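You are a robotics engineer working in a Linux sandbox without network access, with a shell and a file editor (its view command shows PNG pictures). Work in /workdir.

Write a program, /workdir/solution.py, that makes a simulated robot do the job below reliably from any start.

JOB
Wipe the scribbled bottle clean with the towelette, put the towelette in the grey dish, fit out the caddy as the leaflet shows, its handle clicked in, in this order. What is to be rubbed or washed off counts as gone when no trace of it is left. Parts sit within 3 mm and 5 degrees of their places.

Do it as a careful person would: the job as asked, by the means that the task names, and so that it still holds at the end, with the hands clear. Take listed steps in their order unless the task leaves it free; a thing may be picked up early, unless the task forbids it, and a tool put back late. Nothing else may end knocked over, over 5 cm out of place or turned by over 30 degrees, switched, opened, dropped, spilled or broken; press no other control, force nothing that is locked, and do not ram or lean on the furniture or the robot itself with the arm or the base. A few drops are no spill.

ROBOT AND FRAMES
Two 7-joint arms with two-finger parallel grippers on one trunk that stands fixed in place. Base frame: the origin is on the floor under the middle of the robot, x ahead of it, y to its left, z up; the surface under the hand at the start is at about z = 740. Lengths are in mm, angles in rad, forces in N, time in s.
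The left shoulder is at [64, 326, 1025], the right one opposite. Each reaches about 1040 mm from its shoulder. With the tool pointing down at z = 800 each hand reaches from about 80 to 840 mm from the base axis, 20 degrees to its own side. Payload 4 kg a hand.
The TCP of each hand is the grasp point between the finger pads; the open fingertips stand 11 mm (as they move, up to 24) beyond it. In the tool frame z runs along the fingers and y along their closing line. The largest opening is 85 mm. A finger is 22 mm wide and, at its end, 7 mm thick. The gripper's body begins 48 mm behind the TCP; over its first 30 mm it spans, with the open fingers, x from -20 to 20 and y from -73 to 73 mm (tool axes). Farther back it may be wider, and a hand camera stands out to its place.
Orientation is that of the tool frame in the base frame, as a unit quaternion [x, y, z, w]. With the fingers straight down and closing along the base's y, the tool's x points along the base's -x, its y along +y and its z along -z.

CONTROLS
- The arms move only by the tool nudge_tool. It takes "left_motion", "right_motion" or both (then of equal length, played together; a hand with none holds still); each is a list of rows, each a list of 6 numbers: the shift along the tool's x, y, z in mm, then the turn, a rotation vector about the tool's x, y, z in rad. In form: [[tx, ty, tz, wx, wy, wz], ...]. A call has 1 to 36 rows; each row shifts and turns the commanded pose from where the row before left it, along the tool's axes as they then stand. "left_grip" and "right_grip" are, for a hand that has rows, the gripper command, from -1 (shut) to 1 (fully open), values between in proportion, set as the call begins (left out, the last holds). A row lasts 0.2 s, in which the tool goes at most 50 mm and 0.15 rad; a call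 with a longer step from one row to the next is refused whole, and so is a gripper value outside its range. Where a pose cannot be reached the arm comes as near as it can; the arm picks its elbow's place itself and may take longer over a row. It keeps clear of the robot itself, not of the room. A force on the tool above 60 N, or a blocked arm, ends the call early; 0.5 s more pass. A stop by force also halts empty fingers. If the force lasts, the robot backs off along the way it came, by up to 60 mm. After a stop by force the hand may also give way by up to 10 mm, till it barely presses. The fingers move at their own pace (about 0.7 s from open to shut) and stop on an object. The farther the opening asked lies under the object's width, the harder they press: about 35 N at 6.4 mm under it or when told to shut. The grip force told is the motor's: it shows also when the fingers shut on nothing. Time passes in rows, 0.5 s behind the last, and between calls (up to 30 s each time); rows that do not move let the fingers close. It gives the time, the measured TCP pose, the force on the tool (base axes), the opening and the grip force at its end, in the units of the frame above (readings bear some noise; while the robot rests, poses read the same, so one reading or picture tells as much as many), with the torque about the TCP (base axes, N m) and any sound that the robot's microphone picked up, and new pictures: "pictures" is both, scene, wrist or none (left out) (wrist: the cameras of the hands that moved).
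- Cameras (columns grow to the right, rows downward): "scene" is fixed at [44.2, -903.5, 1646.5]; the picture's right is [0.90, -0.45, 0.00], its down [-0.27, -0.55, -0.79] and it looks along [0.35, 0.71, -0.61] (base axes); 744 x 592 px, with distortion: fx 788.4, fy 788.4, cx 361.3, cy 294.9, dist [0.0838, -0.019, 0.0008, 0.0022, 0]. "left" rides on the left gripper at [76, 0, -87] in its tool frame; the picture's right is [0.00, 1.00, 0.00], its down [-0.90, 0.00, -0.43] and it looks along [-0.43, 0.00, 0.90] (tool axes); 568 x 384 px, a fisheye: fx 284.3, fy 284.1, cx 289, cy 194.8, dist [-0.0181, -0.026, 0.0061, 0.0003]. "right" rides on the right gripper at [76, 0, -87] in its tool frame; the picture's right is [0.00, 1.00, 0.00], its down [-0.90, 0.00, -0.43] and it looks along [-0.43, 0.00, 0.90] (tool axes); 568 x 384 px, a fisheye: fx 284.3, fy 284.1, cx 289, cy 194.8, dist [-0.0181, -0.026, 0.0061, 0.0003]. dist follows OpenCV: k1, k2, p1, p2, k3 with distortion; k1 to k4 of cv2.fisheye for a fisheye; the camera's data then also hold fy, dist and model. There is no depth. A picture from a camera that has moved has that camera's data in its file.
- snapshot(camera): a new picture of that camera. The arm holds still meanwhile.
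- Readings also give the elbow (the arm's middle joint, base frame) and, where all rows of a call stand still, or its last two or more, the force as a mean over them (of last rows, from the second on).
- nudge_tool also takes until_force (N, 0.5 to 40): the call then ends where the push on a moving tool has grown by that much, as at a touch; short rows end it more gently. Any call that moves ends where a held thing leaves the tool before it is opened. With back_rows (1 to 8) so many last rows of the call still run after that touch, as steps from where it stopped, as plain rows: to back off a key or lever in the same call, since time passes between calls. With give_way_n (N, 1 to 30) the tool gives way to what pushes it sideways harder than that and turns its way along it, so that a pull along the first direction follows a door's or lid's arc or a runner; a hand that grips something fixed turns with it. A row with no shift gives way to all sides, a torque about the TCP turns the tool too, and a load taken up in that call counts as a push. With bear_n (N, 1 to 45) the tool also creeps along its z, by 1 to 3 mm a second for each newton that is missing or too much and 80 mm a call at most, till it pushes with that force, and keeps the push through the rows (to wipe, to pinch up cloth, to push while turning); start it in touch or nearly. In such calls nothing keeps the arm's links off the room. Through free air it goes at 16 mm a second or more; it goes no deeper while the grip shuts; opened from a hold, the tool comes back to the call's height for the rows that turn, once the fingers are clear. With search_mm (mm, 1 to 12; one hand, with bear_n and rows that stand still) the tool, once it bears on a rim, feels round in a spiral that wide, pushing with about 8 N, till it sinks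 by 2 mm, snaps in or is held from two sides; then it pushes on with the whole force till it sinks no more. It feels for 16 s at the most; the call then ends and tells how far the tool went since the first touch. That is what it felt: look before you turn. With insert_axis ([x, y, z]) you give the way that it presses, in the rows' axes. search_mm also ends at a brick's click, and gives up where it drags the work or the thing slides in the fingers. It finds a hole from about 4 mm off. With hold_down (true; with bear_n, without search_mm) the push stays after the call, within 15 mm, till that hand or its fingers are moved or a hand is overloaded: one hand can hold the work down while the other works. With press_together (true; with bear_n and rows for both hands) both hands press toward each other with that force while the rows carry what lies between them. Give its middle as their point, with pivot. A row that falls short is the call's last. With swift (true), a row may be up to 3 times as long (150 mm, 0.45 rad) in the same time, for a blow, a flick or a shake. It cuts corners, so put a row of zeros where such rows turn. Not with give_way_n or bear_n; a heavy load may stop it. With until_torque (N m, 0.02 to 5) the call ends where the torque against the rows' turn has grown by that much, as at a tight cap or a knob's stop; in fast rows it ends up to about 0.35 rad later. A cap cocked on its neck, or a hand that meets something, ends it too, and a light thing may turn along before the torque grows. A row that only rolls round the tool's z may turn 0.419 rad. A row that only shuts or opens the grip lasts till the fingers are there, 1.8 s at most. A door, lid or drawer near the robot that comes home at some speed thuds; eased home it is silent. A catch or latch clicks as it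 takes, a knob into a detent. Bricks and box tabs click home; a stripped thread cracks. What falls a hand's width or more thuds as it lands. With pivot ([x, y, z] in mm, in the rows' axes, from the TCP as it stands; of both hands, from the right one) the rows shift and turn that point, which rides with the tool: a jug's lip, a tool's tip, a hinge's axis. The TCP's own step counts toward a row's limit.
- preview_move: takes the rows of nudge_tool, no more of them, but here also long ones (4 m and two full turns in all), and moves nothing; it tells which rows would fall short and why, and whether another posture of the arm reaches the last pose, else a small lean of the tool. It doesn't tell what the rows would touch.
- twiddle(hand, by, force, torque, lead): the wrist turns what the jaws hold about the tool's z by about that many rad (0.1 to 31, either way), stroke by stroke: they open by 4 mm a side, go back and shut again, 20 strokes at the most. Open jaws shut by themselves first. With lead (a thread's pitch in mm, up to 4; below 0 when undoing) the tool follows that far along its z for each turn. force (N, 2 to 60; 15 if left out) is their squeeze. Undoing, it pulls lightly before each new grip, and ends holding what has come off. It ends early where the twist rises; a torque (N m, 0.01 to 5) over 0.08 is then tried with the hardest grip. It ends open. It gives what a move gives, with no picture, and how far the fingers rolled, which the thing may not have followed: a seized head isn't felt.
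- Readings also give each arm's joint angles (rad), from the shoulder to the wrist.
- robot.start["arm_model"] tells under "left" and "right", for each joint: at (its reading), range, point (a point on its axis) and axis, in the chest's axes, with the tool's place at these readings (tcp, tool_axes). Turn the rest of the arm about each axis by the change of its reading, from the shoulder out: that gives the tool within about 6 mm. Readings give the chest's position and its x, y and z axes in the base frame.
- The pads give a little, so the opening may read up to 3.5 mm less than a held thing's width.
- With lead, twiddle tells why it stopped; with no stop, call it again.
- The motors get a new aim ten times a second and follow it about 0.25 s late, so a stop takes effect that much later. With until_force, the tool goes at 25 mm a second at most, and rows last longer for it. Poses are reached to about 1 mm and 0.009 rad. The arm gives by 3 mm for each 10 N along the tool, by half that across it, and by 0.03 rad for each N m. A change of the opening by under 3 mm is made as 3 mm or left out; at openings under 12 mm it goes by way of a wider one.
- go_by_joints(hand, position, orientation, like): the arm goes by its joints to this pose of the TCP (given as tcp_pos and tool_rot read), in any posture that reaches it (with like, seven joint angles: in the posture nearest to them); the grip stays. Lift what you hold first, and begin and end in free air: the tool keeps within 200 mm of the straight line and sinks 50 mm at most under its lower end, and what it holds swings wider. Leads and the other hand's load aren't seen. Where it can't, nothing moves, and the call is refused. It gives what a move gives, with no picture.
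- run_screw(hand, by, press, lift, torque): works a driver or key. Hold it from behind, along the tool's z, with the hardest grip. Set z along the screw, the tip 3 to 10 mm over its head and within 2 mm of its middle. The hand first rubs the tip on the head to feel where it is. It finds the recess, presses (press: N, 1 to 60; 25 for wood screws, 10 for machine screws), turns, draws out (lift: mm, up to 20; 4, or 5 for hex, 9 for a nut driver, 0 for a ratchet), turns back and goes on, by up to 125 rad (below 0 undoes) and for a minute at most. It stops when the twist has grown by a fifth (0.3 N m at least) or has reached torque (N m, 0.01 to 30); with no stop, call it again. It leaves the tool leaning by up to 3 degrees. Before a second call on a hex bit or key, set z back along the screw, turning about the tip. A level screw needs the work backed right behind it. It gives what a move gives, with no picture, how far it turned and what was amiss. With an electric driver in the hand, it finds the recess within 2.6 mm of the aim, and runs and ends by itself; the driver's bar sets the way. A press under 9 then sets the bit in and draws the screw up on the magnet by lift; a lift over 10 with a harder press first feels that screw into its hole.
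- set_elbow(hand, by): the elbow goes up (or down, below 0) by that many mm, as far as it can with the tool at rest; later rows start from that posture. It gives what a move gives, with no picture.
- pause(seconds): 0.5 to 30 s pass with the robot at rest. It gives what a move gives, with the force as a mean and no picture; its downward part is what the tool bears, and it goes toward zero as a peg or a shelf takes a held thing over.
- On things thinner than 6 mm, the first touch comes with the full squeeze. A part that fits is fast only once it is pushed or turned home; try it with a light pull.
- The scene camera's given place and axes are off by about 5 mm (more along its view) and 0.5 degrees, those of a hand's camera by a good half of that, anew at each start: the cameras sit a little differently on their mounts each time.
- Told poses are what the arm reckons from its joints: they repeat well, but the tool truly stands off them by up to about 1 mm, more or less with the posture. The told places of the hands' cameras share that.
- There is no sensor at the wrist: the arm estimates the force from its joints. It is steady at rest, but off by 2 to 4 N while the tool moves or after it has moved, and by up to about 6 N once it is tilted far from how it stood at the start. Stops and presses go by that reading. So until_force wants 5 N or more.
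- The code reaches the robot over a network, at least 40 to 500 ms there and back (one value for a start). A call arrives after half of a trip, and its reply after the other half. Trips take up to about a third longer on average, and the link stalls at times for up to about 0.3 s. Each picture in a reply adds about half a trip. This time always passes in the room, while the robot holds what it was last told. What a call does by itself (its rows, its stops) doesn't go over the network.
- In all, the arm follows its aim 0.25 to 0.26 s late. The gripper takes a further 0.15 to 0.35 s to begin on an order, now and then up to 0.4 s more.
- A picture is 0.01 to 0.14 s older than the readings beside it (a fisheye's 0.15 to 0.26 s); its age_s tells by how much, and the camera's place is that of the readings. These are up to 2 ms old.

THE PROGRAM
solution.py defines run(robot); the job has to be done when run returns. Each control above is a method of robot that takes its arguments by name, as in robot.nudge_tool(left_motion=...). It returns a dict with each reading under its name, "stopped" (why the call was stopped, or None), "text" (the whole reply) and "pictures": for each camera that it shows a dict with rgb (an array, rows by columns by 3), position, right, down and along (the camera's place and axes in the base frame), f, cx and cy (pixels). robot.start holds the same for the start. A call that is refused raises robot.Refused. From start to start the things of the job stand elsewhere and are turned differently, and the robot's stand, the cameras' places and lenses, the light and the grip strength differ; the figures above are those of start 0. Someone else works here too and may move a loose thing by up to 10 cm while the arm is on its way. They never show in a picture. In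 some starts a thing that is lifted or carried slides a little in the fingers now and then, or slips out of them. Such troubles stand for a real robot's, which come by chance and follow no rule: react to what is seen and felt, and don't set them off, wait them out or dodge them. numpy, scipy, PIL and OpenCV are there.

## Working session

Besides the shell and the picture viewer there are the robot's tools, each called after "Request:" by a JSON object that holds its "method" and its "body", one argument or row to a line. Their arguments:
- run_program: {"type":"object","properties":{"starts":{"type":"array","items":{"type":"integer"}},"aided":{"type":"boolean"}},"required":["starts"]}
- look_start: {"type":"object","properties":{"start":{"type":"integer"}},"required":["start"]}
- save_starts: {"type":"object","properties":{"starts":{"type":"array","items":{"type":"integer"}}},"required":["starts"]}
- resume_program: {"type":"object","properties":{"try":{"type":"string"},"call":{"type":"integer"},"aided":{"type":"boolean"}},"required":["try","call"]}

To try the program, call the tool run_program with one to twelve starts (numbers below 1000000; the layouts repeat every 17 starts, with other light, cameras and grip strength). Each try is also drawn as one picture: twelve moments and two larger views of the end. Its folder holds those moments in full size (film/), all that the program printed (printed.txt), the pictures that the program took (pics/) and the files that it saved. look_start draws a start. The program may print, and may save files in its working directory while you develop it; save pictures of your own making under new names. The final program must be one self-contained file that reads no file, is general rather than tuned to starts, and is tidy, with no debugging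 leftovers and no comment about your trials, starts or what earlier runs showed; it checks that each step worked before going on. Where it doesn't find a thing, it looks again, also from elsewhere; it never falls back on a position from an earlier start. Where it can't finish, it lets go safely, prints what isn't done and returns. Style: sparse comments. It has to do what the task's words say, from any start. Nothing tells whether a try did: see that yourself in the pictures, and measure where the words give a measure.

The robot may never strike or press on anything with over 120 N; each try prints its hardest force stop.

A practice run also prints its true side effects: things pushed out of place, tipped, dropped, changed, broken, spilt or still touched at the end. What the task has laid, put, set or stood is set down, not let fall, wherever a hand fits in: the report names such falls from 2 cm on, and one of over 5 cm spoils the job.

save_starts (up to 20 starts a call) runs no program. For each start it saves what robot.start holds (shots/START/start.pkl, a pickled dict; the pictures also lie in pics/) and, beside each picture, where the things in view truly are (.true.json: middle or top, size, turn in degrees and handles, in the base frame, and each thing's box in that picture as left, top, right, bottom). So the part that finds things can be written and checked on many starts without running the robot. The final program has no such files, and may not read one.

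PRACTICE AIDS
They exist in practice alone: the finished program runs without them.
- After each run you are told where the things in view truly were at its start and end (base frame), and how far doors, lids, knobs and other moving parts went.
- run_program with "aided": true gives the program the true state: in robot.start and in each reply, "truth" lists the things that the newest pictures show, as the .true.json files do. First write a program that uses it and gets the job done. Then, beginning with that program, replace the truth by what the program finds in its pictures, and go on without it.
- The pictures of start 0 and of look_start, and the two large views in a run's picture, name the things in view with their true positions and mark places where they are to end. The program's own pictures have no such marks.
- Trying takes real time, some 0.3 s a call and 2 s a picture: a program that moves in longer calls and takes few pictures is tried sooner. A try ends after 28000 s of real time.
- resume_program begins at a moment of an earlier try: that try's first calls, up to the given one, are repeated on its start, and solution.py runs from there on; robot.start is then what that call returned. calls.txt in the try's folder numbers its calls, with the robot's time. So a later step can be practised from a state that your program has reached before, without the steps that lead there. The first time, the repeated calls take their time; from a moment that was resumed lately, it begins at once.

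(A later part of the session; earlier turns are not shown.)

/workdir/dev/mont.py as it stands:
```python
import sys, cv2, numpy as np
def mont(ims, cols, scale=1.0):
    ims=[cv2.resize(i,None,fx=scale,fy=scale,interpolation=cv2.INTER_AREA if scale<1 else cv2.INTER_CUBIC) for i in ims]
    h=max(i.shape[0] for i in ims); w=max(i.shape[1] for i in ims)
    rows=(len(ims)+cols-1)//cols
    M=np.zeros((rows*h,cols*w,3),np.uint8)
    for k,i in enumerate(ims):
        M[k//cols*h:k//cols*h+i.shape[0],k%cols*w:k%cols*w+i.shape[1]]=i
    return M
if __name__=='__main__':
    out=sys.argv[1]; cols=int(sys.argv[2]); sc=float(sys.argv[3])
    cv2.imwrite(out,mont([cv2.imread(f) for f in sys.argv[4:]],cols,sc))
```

View /workdir/out/a.png

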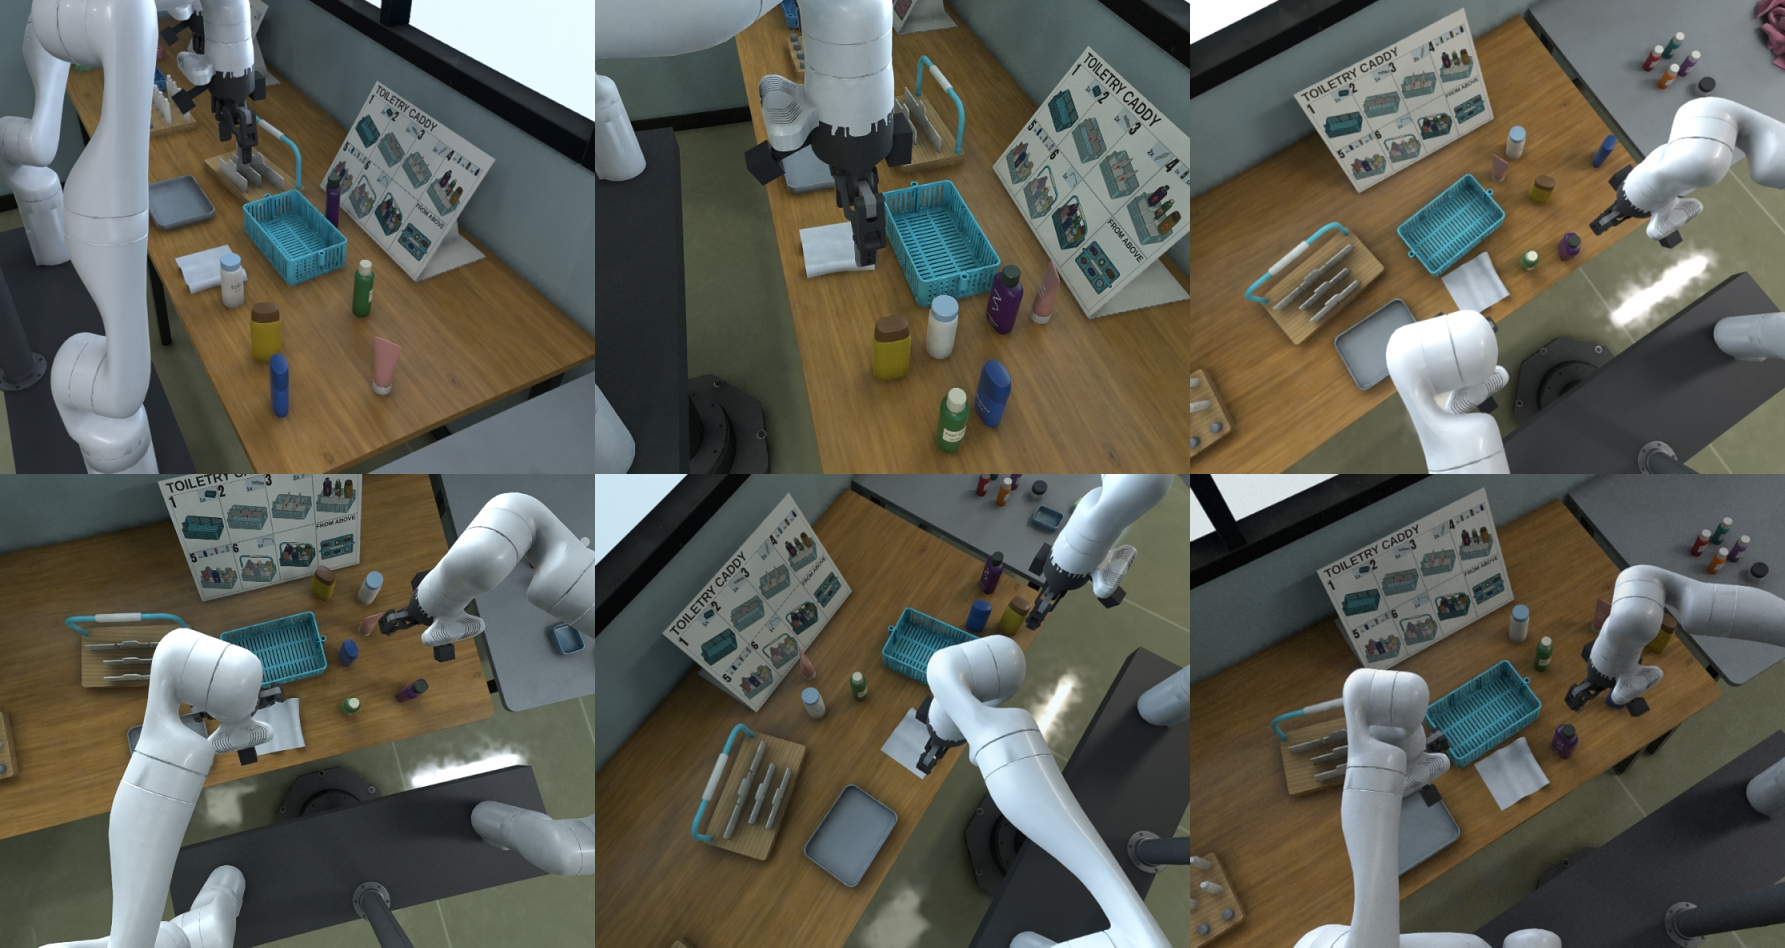

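```bash
cd /workdir
python3 - <<'E'
import cv2
im=cv2.imread('shots/1/pics/000_scene.png')[40:410,480:744]
im2=cv2.imread('shots/2/pics/000_scene.png')[0:250,120:390]
a=cv2.resize(im,None,fx=2.7,fy=2.7,interpolation=cv2.INTER_CUBIC)
b=cv2.resize(im2,None,fx=4,fy=4,interpolation=cv2.INTER_CUBIC)
import numpy as np
h=min(a.shape[0],b.shape[0])
cv2.imwrite('out/a.png',np.hstack([a[:h],b[:h]]))
E
```

```text
(no output)
```

View /workdir/out/a.png

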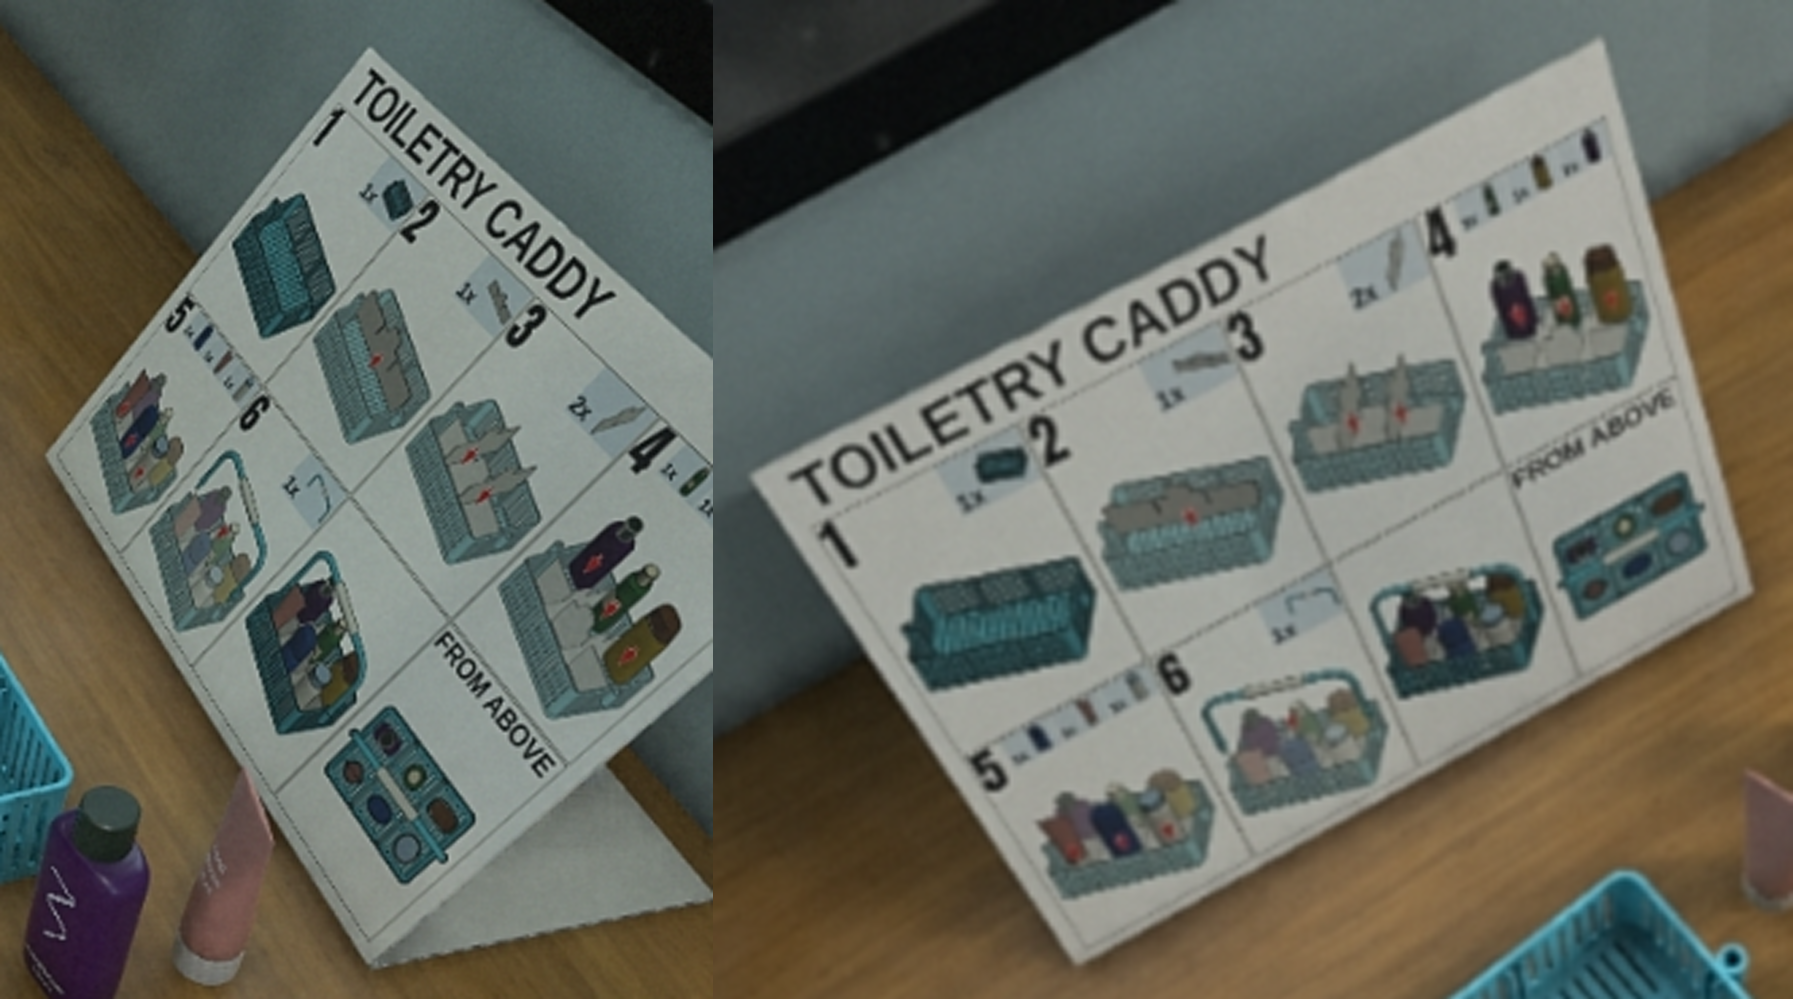

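```bash
cd /workdir
cat > dev/base.py <<'E'
import math
import numpy as np
import cv2
from scipy.spatial.transform import Rotation as Rot

def unit(v):
    v=np.asarray(v,float); return v/np.linalg.norm(v)
def down(yaw=0.0, pitch=0.0):
    R=Rot.from_euler('z',yaw).as_matrix()@Rot.from_euler('y',-pitch).as_matrix()@np.diag([-1.,1,-1])
    return R
class Bot:
    def __init__(s,robot):
        s.r=robot; s.last=robot.start
        s.cmd={h:s.meas(h) for h in('left','right')}
    def meas(s,h):
        return np.array(s.last[h+'_tcp_pos'],float),Rot.from_quat(s.last[h+'_tool_rot']).as_matrix()
    def rows(s,p0,R0,p1,R1,step=45,rstep=.14):
        rv=Rot.from_matrix(R0.T@R1).as_rotvec()
        n=max(1,math.ceil(np.linalg.norm(p1-p0)/step),math.ceil(np.linalg.norm(rv)/rstep))
        out=[];R=R0
        for i in range(n):
            out.append([*map(float,R.T@(p1-p0)/n),*map(float,rv/n)]); R=R@Rot.from_rotvec(rv/n).as_matrix()
        return out
    def go(s,h,p,R=None,grip=None,step=45,**kw):
        p0,R0=s.meas(h); R=R0 if R is None else R
        rows=s.rows(p0,R0,np.array(p,float),R,step)
        for i in range(0,len(rows),36):
            a={h+'_motion':rows[i:i+36]}
            if grip is not None:a[h+'_grip']=grip
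            s.last=s.r.nudge_tool(**a,**kw)
        p1,R1=s.meas(h)
        print(h,'go',np.round(p,1),'err',np.round(p1-p,1),round(float(Rot.from_matrix(R.T@R1).magnitude()),3),s.last['stopped'],s.last[h+'_joint angles'],s.last['time_s'])
        return s.last
    def snap(s,c):
        return s.r.snapshot(camera=c)['pictures'][c]
def camtool(h,campos,yaw,pitch):
    R=down(yaw,pitch)
    return np.array(campos,float)-R@np.array([76,0,-87.]),R
E
cat > dev/e1.py <<'E'
def run(robot):
    b=Bot(robot)
    # stand close-ups with the left hand
    for cp,yaw,pitch in [((380,385,1000),8,5),((440,395,960),8,-5),((560,407,1030),8,-25),((640,415,1060),8,-25)]:
        p,R=camtool('left',cp,np.radians(yaw),np.radians(pitch)); 
        b.go('left',p,R); b.snap('left')
    for cp,yaw,pitch in [((540,113,1030),3,-25),((450,113,1000),3,0),((560,113,1100),3,35)]:
        p,R=camtool('right',cp,np.radians(yaw),np.radians(pitch)); 
        if cp[0]==540: b.go('left',(450,500,1100),down())
        b.go('right',p,R); b.snap('right')
    r=robot.snapshot(camera='scene')
    print(r['text'])
E
cat dev/base.py dev/e1.py > solution.py
python3 - <<'E'
import sys; sys.path.insert(0,'dev')
from base import *
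for cp,yaw,pitch in [((380,385,1000),8,5),((440,395,960),8,-5),((560,407,1030),8,-25),((640,415,1060),8,-25),((540,113,1030),3,-25),((450,113,1000),3,0),((560,113,1100),3,35)]:
    p,R=camtool('left',cp,np.radians(yaw),np.radians(pitch)); print(p.round(), R[:,2].round(2), (R@[-.43,0,.9]).round(2))
E
```

```text
[462. 397. 920.] [ 0.09  0.01 -1.  ] [ 0.5   0.07 -0.86]
[507. 404. 867.] [-0.09 -0.01 -1.  ] [ 0.35  0.05 -0.93]
[592. 411. 919.] [-0.42 -0.06 -0.91] [ 0.01  0.   -1.  ]
[672. 419. 949.] [-0.42 -0.06 -0.91] [ 0.01  0.   -1.  ]
[572. 115. 919.] [-0.42 -0.02 -0.91] [ 0.01  0.   -1.  ]
[526. 117. 913.] [ 0.  0. -1.] [ 0.43  0.02 -0.9 ]
[ 672.  119. 1072.] [ 0.57  0.03 -0.82] [ 0.87  0.05 -0.49]
```

Request:
{"method": "run_program", "body": {
  "starts": [0]
}}

```text
start 0: the program ran to its end; ended at 18 s after 16 calls; force stops 0; side effects: none; picture: runs/002_start0/film.png
truly, at the start (base frame, mm): towelette middle [353.0, 119.0, 745.0], its own corners [[294.0, 192.0, 740.0], [287.0, 63.0, 741.0], [411.0, 51.0, 742.0], [419.0, 187.0, 740.0]], 92% lying open; scribbled bottle middle [676.0, 154.0, 806.0], turned -114.0 degrees; grey dish top [363.0, 390.0, 743.0], turned -90.0 degrees; toiletry caddy middle [552.0, 113.0, 775.0], turned -87.0 degrees; long divider middle [600.0, 413.0, 783.0], turned -82.0 degrees; short divider middle [521.0, 402.0, 783.0], turned -82.0 degrees; short divider middle [561.0, 407.0, 783.0], turned -82.0 degrees; bath foam bottle middle [361.0, -162.0, 803.0], turned 156.0 degrees; hair oil bottle middle [583.0, -138.0, 804.0], turned 59.0 degrees; talc shaker middle [360.0, 5.0, 797.0], turned 10.0 degrees; hand cream tube middle [515.0, -319.0, 800.0], turned 124.0 degrees; deodorant stick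 middle [333.0, -277.0, 796.0], turned 79.0 degrees; carrying handle middle [640.0, 419.0, 815.0], turned -82.0 degrees; grey dish middle [363.0, 390.0, 751.0], turned -90.0 degrees; divider stand middle [581.0, 410.0, 752.0], turned -82.0 degrees
truly, at the end (base frame, mm): towelette middle [353.0, 119.0, 745.0], its own corners [[294.0, 192.0, 740.0], [287.0, 63.0, 741.0], [411.0, 51.0, 742.0], [419.0, 187.0, 740.0]], 92% lying open; scribbled bottle middle [676.0, 154.0, 806.0], turned -114.0 degrees; grey dish top [363.0, 390.0, 743.0], turned -90.0 degrees; toiletry caddy middle [552.0, 113.0, 775.0], turned -87.0 degrees; long divider middle [600.0, 413.0, 783.0], turned -82.0 degrees; short divider middle [521.0, 402.0, 783.0], turned -82.0 degrees; short divider middle [561.0, 407.0, 783.0], turned -82.0 degrees; bath foam bottle middle [361.0, -162.0, 803.0], turned 156.0 degrees; hair oil bottle middle [583.0, -138.0, 804.0], turned 59.0 degrees; talc shaker middle [360.0, 5.0, 797.0], turned 10.0 degrees; hand cream tube middle [515.0, -319.0, 800.0], turned 124.0 degrees; deodorant stick middle [333.0, -277.0, 796.0], turned 79.0 degrees; carrying handle middle [640.0, 419.0, 815.0], turned -82.0 degrees; leaflet middle [825.0, 98.0, 873.0], turned -89.0 degrees; divider stand middle [581.0, 410.0, 752.0], turned -82.0 degrees; grey dish middle [363.0, 390.0, 751.0], turned -90.0 degrees
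left go [462.5 396.6 920. ] err [-0.4  0.1 -0.1] 0.007 None [2.061, -0.993, 1.468, 1.939, 1.065, 1.407, 2.142] 1.6
left go [507.5 404.5 866.7] err [ 0.9 -0.1 -0.2] 0.004 None [2.241, -1.138, 1.655, 1.679, 1.08, 1.508, 2.271] 3.1
left go [591.8 411.5 919. ] err [-0.6  0.3  0.8] 0.003 None [2.656, -1.232, 1.84, 0.735, 0.977, 2.053, 2.733] 4.8
left go [671.8 419.5 949. ] err [-50.4  -4.1 -18.2] 0.011 None [2.866, -1.161, 2.601, 0.419, 0.459, 2.04, 3.054] 7.3
left go [ 450  500 1100] err [ 1.6 -0.6  0.6] 0.008 None [1.897, -0.555, 1.745, 1.386, 0.546, 1.644, 3.061] 10.4
right go [572.1 114.7 919. ] err [-53.6 -35.6  52. ] 0.124 None [0.62, 1.166, -0.253, 0.18, 0.035, 2.051, 2.442] 13.3
right go [525.9 117.  913. ] err [ 0.2 -0.4  0. ] 0.01 None [0.688, 0.937, -0.199, 0.819, 0.155, 1.398, 2.36] 14.9
right go [ 672.   118.9 1072.3] err [-0.8  0.6 -1.7] 0.005 None [0.785, 0.808, -0.023, 0.738, 0.461, 1.159, 2.306] 17.7
taken
```

```bash
cd /workdir; ls runs/002_start0 runs/002_start0/pics; cat runs/002_start0/calls.txt | cut -c1-150 | head -5; cd runs/002_start0/pics; python3 /workdir/dev/mont.py /workdir/out/a.png 2 1.6 $(ls *left.png | grep -v ^000); python3 /workdir/dev/mont.py /workdir/out/b.png 2 1.6 $(ls *right.png| grep -v ^000)
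```

```text
runs/002_start0:
calls.txt
film
film.png
pics
printed.txt
solution.py

runs/002_start0/pics:
000_left.json
000_left.png
000_right.json
000_right.png
000_scene.json
000_scene.png
002_left.json
002_left.png
004_left.json
004_left.png
006_left.json
006_left.png
009_left.json
009_left.png
013_right.json
013_right.png
015_right.json
015_right.png
017_right.json
017_right.png
018_scene.json
018_scene.png
1 1.6 s nudge_tool
2 1.8 s snapshot
3 3.1 s nudge_tool
4 3.2 s snapshot
5 4.8 s nudge_tool
```

View /workdir/out/a.png

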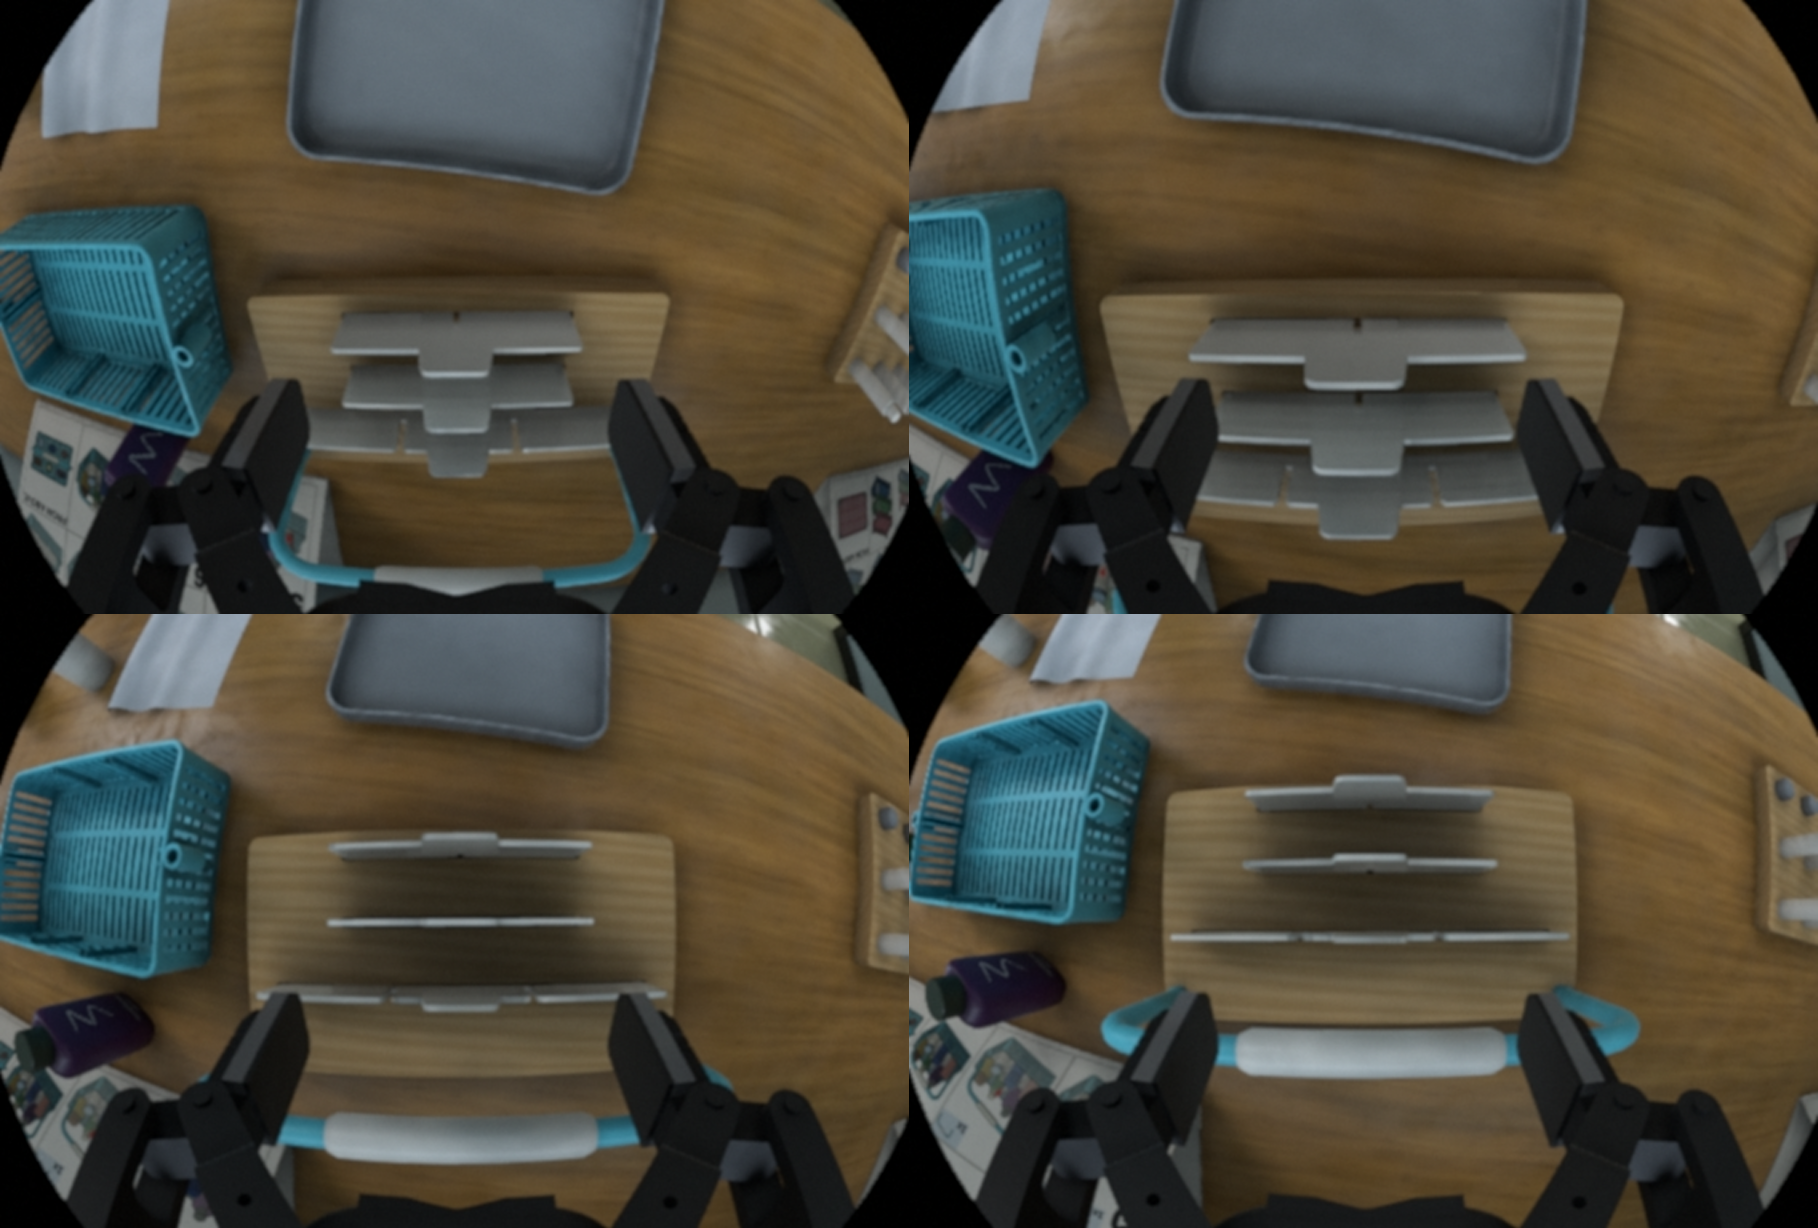

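View /workdir/out/b.png

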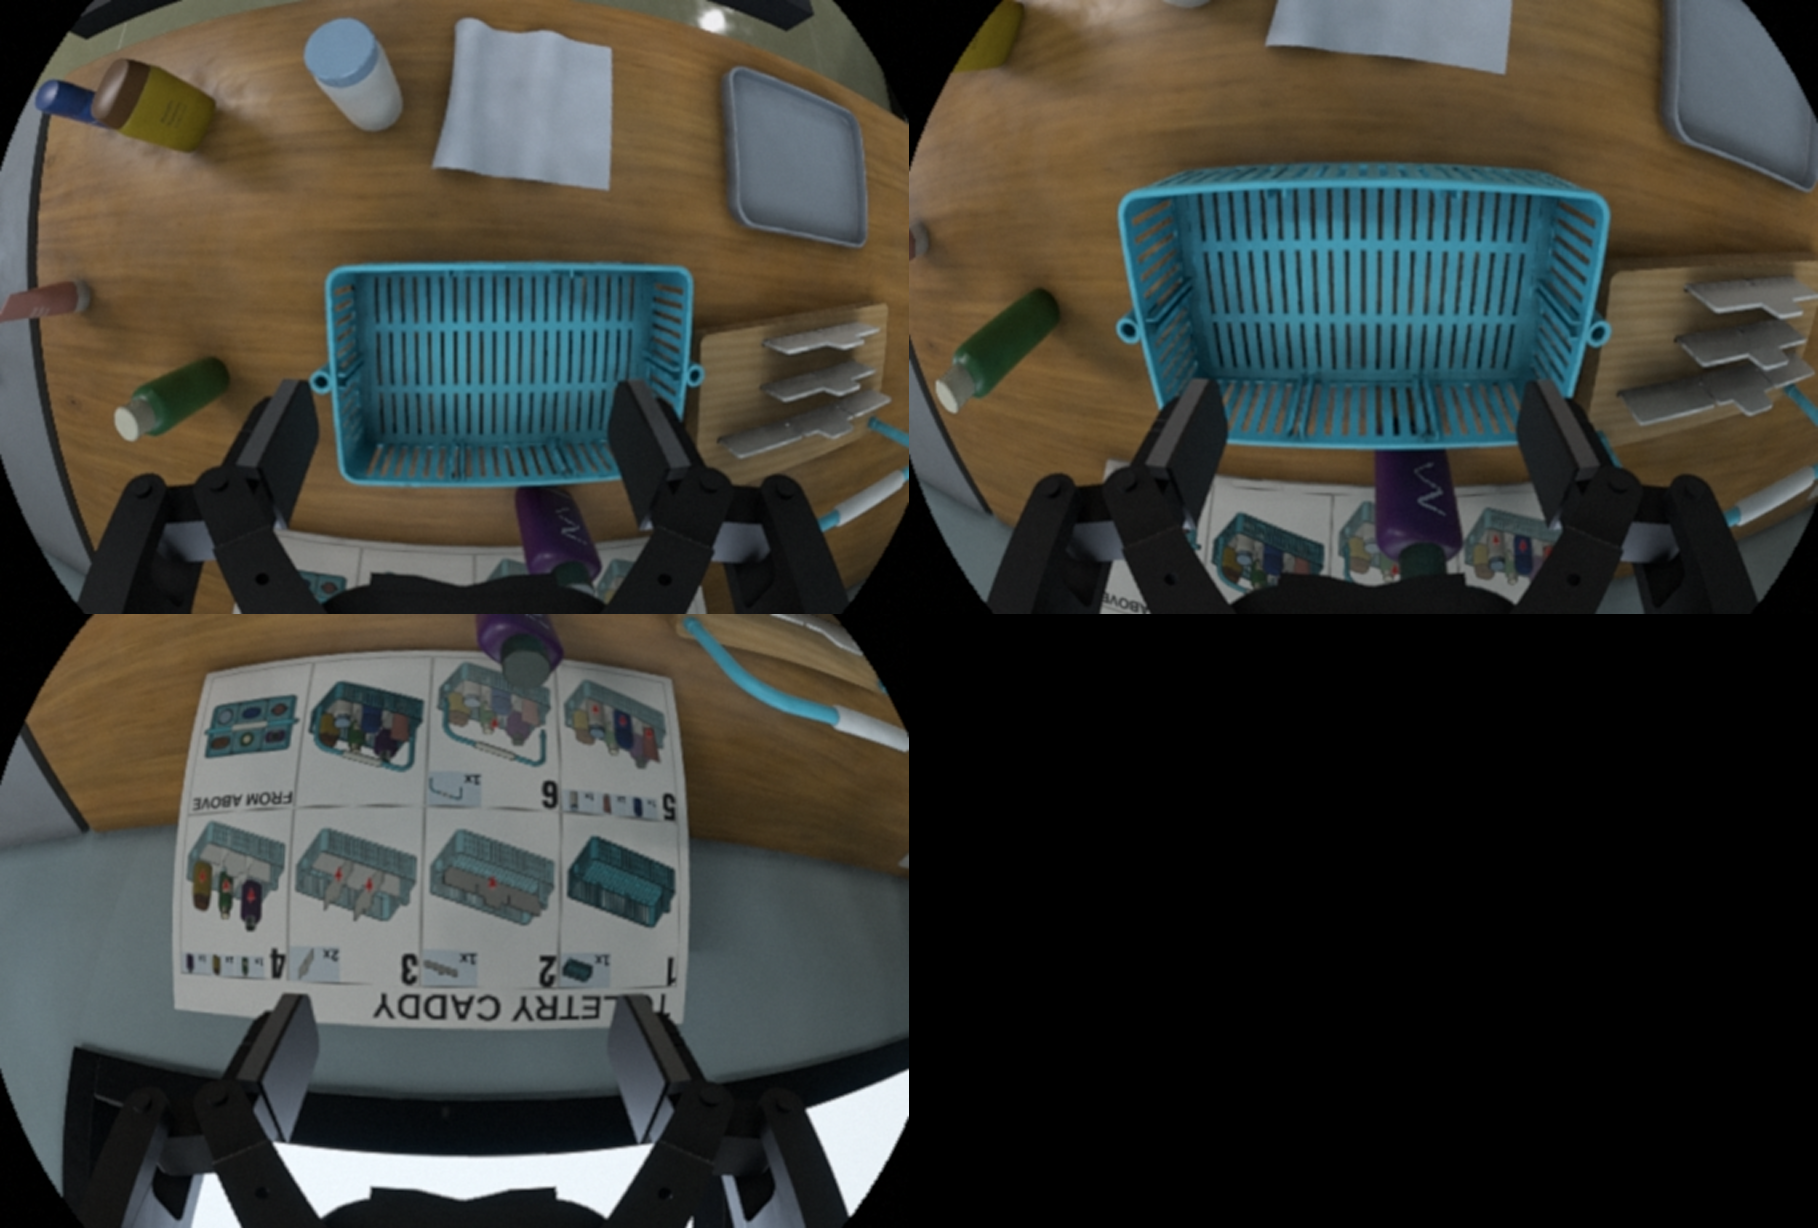

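```bash
cd /workdir
python3 - <<'E'
import pickle,numpy as np
from scipy.spatial.transform import Rotation as Rot
np.set_printoptions(suppress=True,precision=3,linewidth=200)
for s in range(17):
    d=pickle.load(open(f'shots/{s}/start.pkl','rb'))
    o=[]
    for h in ['left','right']:
        p=d['pictures'][h]; R=Rot.from_quat(d[h+'_tool_rot']).as_matrix()
        o.append(f"{(R.T@(p['position']-d[h+'_tcp_pos'])).round(1)} {(R.T@p['along']).round(3)} f{p['f']} {p['cx']},{p['cy']} {p['rgb'].shape[:2]} {p['model']}")
    p=d['pictures']['scene']
    print(s,o[0],'|',o[1][:45],'| sc',p['f'],p['rgb'].shape[:2],p['model'])
    print('     q',np.array(d['left_joint angles']).round(2),np.array(d['right_joint angles']).round(2), d['left_tool_rot'], d['arm_model']['left']['point'][0],d['arm_model']['right']['point'][0])
E
```

```text
0 [ 76.4  -0.2 -87.5] [-0.429 -0.     0.903] f284.3 289.0,194.8 (384, 568) fisheye | [ 75.2  -1.6 -87.9] [-0.43   0.     0.903] f2 | sc 788.4 (592, 744) radial
     q [ 2.29 -0.75  1.32  1.5   0.75  1.79  2.29] [ 0.8   0.31  0.04  1.26 -0.01  1.56  2.37] [-0.001, 1.0, 0.0, 0.001] [60.0, 330.0, -128.4] [60.0, -330.0, -128.4]
1 [ 77.   -0.6 -87.4] [-0.431  0.     0.902] f284.3 289.0,194.8 (384, 568) fisheye | [ 75.6  -1.8 -87.8] [-0.431  0.     0.902] f2 | sc 687.4 (592, 744) radial
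     q [ 0.38  0.42 -0.36  1.13  0.14  1.61  2.44] [ 2.09 -0.65  1.34  1.57  0.64  1.71  2.44] [0.0, 1.0, 0.0, 0.0] [60.0, 330.0, -128.4] [60.0, -330.0, -128.4]
2 [ 76.8  -0.2 -87. ] [-0.43  -0.001  0.903] f284.3 289.0,194.8 (384, 568) fisheye | [ 75.9  -1.2 -87.5] [-0.43   0.     0.903] f2 | sc 561.9 (592, 744) radial
     q [-0.15  0.11 -0.48  1.52  0.05  1.52  2.81] [-0.11  0.34 -0.77  1.49  0.24  1.41  2.47] [0.0, 1.0, 0.0, 0.0] [60.0, 330.0, -128.4] [60.0, -330.0, -128.4]
3 [ 76.    0.  -87.3] [-0.432 -0.001  0.902] f284.3 289.0,194.8 (384, 568) fisheye | [ 76.8   1.4 -87.8] [-0.432 -0.001  0.902] f2 | sc 528.2 (592, 744) radial
     q [-0.08  0.27 -0.67  1.44  0.17  1.48  2.56] [-0.16  0.55 -0.83  1.36  0.4   1.4   2.48] [0.0, 1.0, 0.0, 0.0] [60.0, 330.0, -128.4] [60.0, -330.0, -128.4]
4 [ 76.7   0.1 -87.4] [-0.431  0.     0.902] f284.3 289.0,194.8 (384, 568) fisheye | [ 75.5  -1.8 -88.2] [-0.43   0.002  0.903] f2 | sc 574.9 (592, 744) radial
     q [ 0.03  0.37 -0.67  1.43  0.23  1.42  2.44] [-0.24  0.26 -0.82  1.47  0.19  1.48  2.57] [0.0, 1.0, 0.0, 0.0] [60.0, 330.0, -128.4] [60.0, -330.0, -128.4]
5 [ 77.    0.  -86.8] [-0.432  0.     0.902] f284.3 289.0,194.8 (384, 568) fisheye | [ 76.   -1.6 -87.9] [-0.431  0.     0.902] f2 | sc 788.4 (592, 744) radial
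     q [-1.02  0.63 -1.73  1.52  0.62  1.7   2.48] [ 0.72  0.31 -0.07  1.42  0.02  1.41  2.36] [-0.004, 1.0, -0.001, -0.002] [60.0, 330.0, -128.4] [60.0, -330.0, -128.4]
6 [ 75.6  -0.1 -87.7] [-0.431  0.001  0.902] f284.3 289.0,194.8 (384, 568) fisheye | [ 76.6   1.7 -87.7] [-0.429 -0.001  0.903] f2 | sc 577.7 (592, 744) radial
     q [-0.03  0.31 -0.63  1.51  0.18  1.38  2.53] [-0.51  0.31 -1.13  1.57  0.28  1.44  2.51] [0.0, 1.0, -0.001, 0.0] [60.0, 330.0, -128.4] [60.0, -330.0, -128.4]
7 [ 77.    0.3 -87.3] [-0.43   0.001  0.903] f284.3 289.0,194.8 (384, 568) fisheye | [ 77.8  -1.4 -88. ] [-0.43  -0.     0.903] f2 | sc 684.2 (592, 744) radial
     q [ 0.06  0.56  0.79  1.29 -0.39  1.44 -2.44] [ 0.35  0.37 -0.32  1.18  0.12  1.61  2.5 ] [0.0, 1.0, 0.0, -0.001] [60.0, 330.0, -128.4] [60.0, -330.0, -128.4]
8 [ 76.5   0.4 -87.3] [-0.432 -0.001  0.902] f284.3 289.0,194.8 (384, 568) fisheye | [ 78.   -0.8 -88. ] [-0.431 -0.001  0.902] f2 | sc 572.4 (592, 744) radial
     q [-0.96  0.11 -0.07  1.71  0.01  1.32 -2.26] [ 0.11  0.58 -0.56  1.24  0.3   1.4   2.49] [-0.001, 1.0, 0.001, 0.0] [60.0, 330.0, -128.4] [60.0, -330.0, -128.4]
9 [ 76.7  -0.1 -87.2] [-0.429 -0.001  0.903] f284.3 289.0,194.8 (384, 568) fisheye | [ 75.9  -1.  -87.6] [-0.431 -0.002  0.903] f2 | sc 788.4 (592, 744) radial
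     q [ 0.18  0.38 -0.52  1.35  0.18  1.46  2.45] [-0.22  0.52 -0.82  1.43  0.38  1.35  2.53] [-0.001, 1.0, 0.0, 0.002] [60.0, 330.0, -128.4] [60.0, -330.0, -128.4]
10 [ 76.6   0.2 -87.5] [-0.431 -0.001  0.902] f284.3 289.0,194.8 (384, 568) fisheye | [ 76.7  -0.9 -87.8] [-0.432 -0.     0.902] f2 | sc 771.1 (592, 744) radial
     q [-0.01  0.58 -0.72  1.26  0.37  1.43  2.46] [-0.66  0.57 -1.32  1.52  0.55  1.48  2.47] [-0.001, 1.0, 0.0, 0.0] [60.0, 330.0, -128.4] [60.0, -330.0, -128.4]
11 [ 75.7   0.1 -87.3] [-0.431  0.001  0.902] f284.3 289.0,194.8 (384, 568) fisheye | [ 77.6   1.  -87.6] [-0.432  0.     0.902] f2 | sc 639.1 (592, 744) radial
     q [ 0.09  0.39 -0.63  1.44  0.23  1.39  2.42] [-0.63  0.58 -1.33  1.49  0.56  1.51  2.44] [0.0, 1.0, -0.001, 0.001] [60.0, 330.0, -128.4] [60.0, -330.0, -128.4]
12 [ 76.2  -0.1 -87.2] [-0.43   0.     0.903] f284.3 289.0,194.8 (384, 568) fisheye | [ 77.1   1.2 -87.3] [-0.43   0.     0.903] f2 | sc 684.4 (592, 744) radial
     q [ 1.06  0.4   1.53  1.57 -0.4   1.55 -2.67] [ 0.6   0.27 -0.18  1.45  0.05  1.42  2.37] [0.0, 1.0, -0.001, 0.001] [60.0, 330.0, -128.4] [60.0, -330.0, -128.4]
13 [ 76.4  -0.4 -87.2] [-0.431  0.001  0.902] f284.3 289.0,194.8 (384, 568) fisheye | [ 74.8   0.5 -88.1] [-0.431  0.001  0.902] f2 | sc 588.5 (592, 744) radial
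     q [-0.25  0.4  -0.68  1.48  0.25  1.36  2.7 ] [-0.05  0.33 -0.7   1.48  0.21  1.41  2.49] [-0.001, 1.0, 0.0, 0.0] [60.0, 330.0, -128.4] [60.0, -330.0, -128.4]
14 [ 76.3  -0.  -87.3] [-0.431 -0.001  0.902] f284.3 289.0,194.8 (384, 568) fisheye | [ 75.2   0.9 -87.6] [-0.432 -0.002  0.902] f2 | sc 788.4 (592, 744) radial
     q [ 0.16  0.32 -0.45  1.39  0.14  1.47  2.53] [-0.71  0.56 -1.34  1.57  0.55  1.45  2.48] [-0.001, 1.0, 0.0, 0.0] [60.0, 330.0, -128.4] [60.0, -330.0, -128.4]
15 [ 76.5  -0.3 -87.3] [-0.431 -0.001  0.902] f284.3 289.0,194.8 (384, 568) fisheye | [ 75.   -0.6 -88. ] [-0.431 -0.002  0.902] f2 | sc 544.3 (592, 744) radial
     q [-0.75  0.08  0.05  1.6  -0.    1.46 -2.35] [-0.51  0.58 -1.18  1.52  0.54  1.4   2.44] [0.0, 1.0, 0.0, 0.0] [60.0, 330.0, -128.4] [60.0, -330.0, -128.4]
16 [ 76.1   0.1 -87.4] [-0.431 -0.     0.903] f284.3 289.0,194.8 (384, 568) fisheye | [ 77.    1.2 -88. ] [-0.43  -0.001  0.903] f2 | sc 745.0 (592, 744) radial
     q [ 0.25  0.38 -0.42  1.39  0.16  1.41  2.47] [-0.8   0.61 -1.51  1.55  0.61  1.55  2.44] [-0.001, 1.0, 0.0, 0.0] [60.0, 330.0, -128.4] [60.0, -330.0, -128.4]
```

View /workdir/runs/002_start0/film.png

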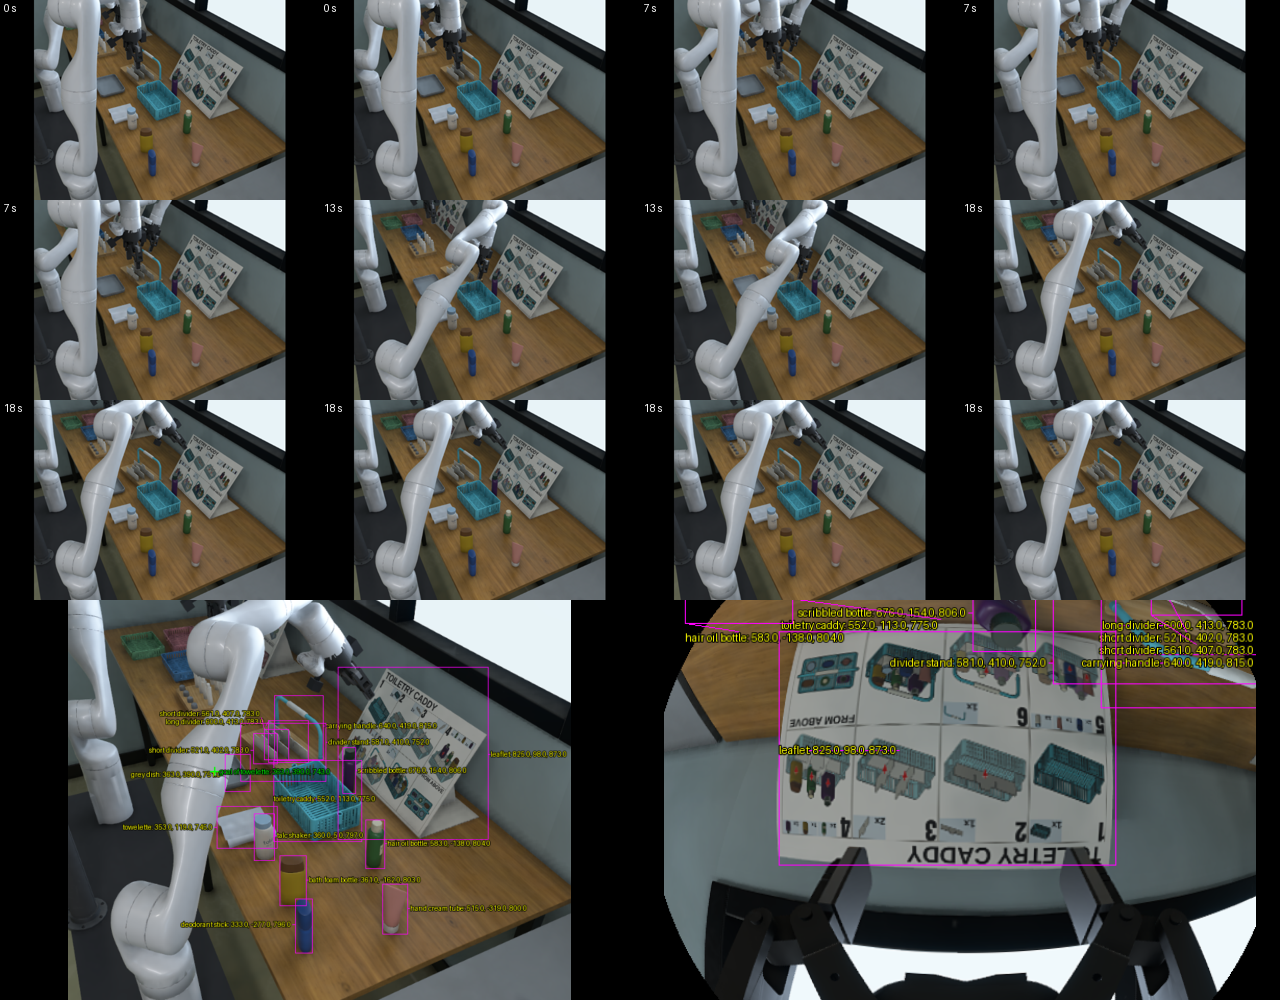

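```bash
cd /workdir; cat > dev/e1.py <<'E'
def run(robot):
    b=Bot(robot)
    def look(h,cp,yaw,pitch):
        p,R=camtool(h,cp,np.radians(yaw),np.radians(pitch)); b.go(h,p,R); 
        pic=b.snap(h); pm,Rm=b.meas(h); print('   cam in tool',(Rm.T@(pic['position']-pm)).round(2))
    b.go('left',(450,560,1100),down())
    look('right',(600,-60,1000),0,20)
    look('right',(650,-60,935),0,14)
    look('right',(650,45,935),0,14)
    look('right',(700,-60,1030),0,30)
    look('right',(700,45,1030),0,30)
    look('right',(700,150,1030),0,30)
    look('right',(700,250,1030),0,30)
    b.go('right',(560,113,1000),down())
    look('right',(470,113,925),3,0)
    look('right',(500,70,925),3,0)
    b.go('right',(540,50,950),down())
    look('right',(552,100,925),-87,0)
    look('right',(552,30,925),-87,-10)
    b.go('right',(540,50,1000),down())
    b.go('right',(400,-200,1100),down())
E
cat dev/base.py dev/e1.py > solution.py
python3 - <<'E'
import sys; sys.path.insert(0,'dev')
from base import *
for cp,yaw,pitch in [((600,-60,1000),0,20),((650,-60,935),0,14),((700,-60,1030),0,30),((470,113,925),3,0),((552,100,925),-87,0),((552,30,925),-87,-10)]:
    p,R=camtool('left',cp,np.radians(yaw),np.radians(pitch)); print(p.round(), R[:,2].round(2), (R@[-.43,0,.9]).round(2), 'leaflet x at tip',729+(p[2]-11-740)*.505)
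E
```

```text
[701. -60. 944.] [ 0.34  0.   -0.94] [ 0.71  0.   -0.7 ] leaflet x at tip 826.5863378066102
[745. -60. 869.] [ 0.24  0.   -0.97] [ 0.63  0.   -0.77] leaflet x at tip 788.5750196191793
[809. -60. 993.] [ 0.5   0.   -0.87] [ 0.82  0.   -0.56] leaflet x at tip 851.0361738847307
[546. 117. 838.] [ 0.  0. -1.] [ 0.43  0.02 -0.9 ] leaflet x at tip 772.935
[556.  24. 838.] [ 0.  0. -1.] [ 0.02 -0.43 -0.9 ] leaflet x at tip 772.935
[555. -30. 826.] [-0.01  0.17 -0.98] [ 0.01 -0.27 -0.96] leaflet x at tip 766.9378543125518
```

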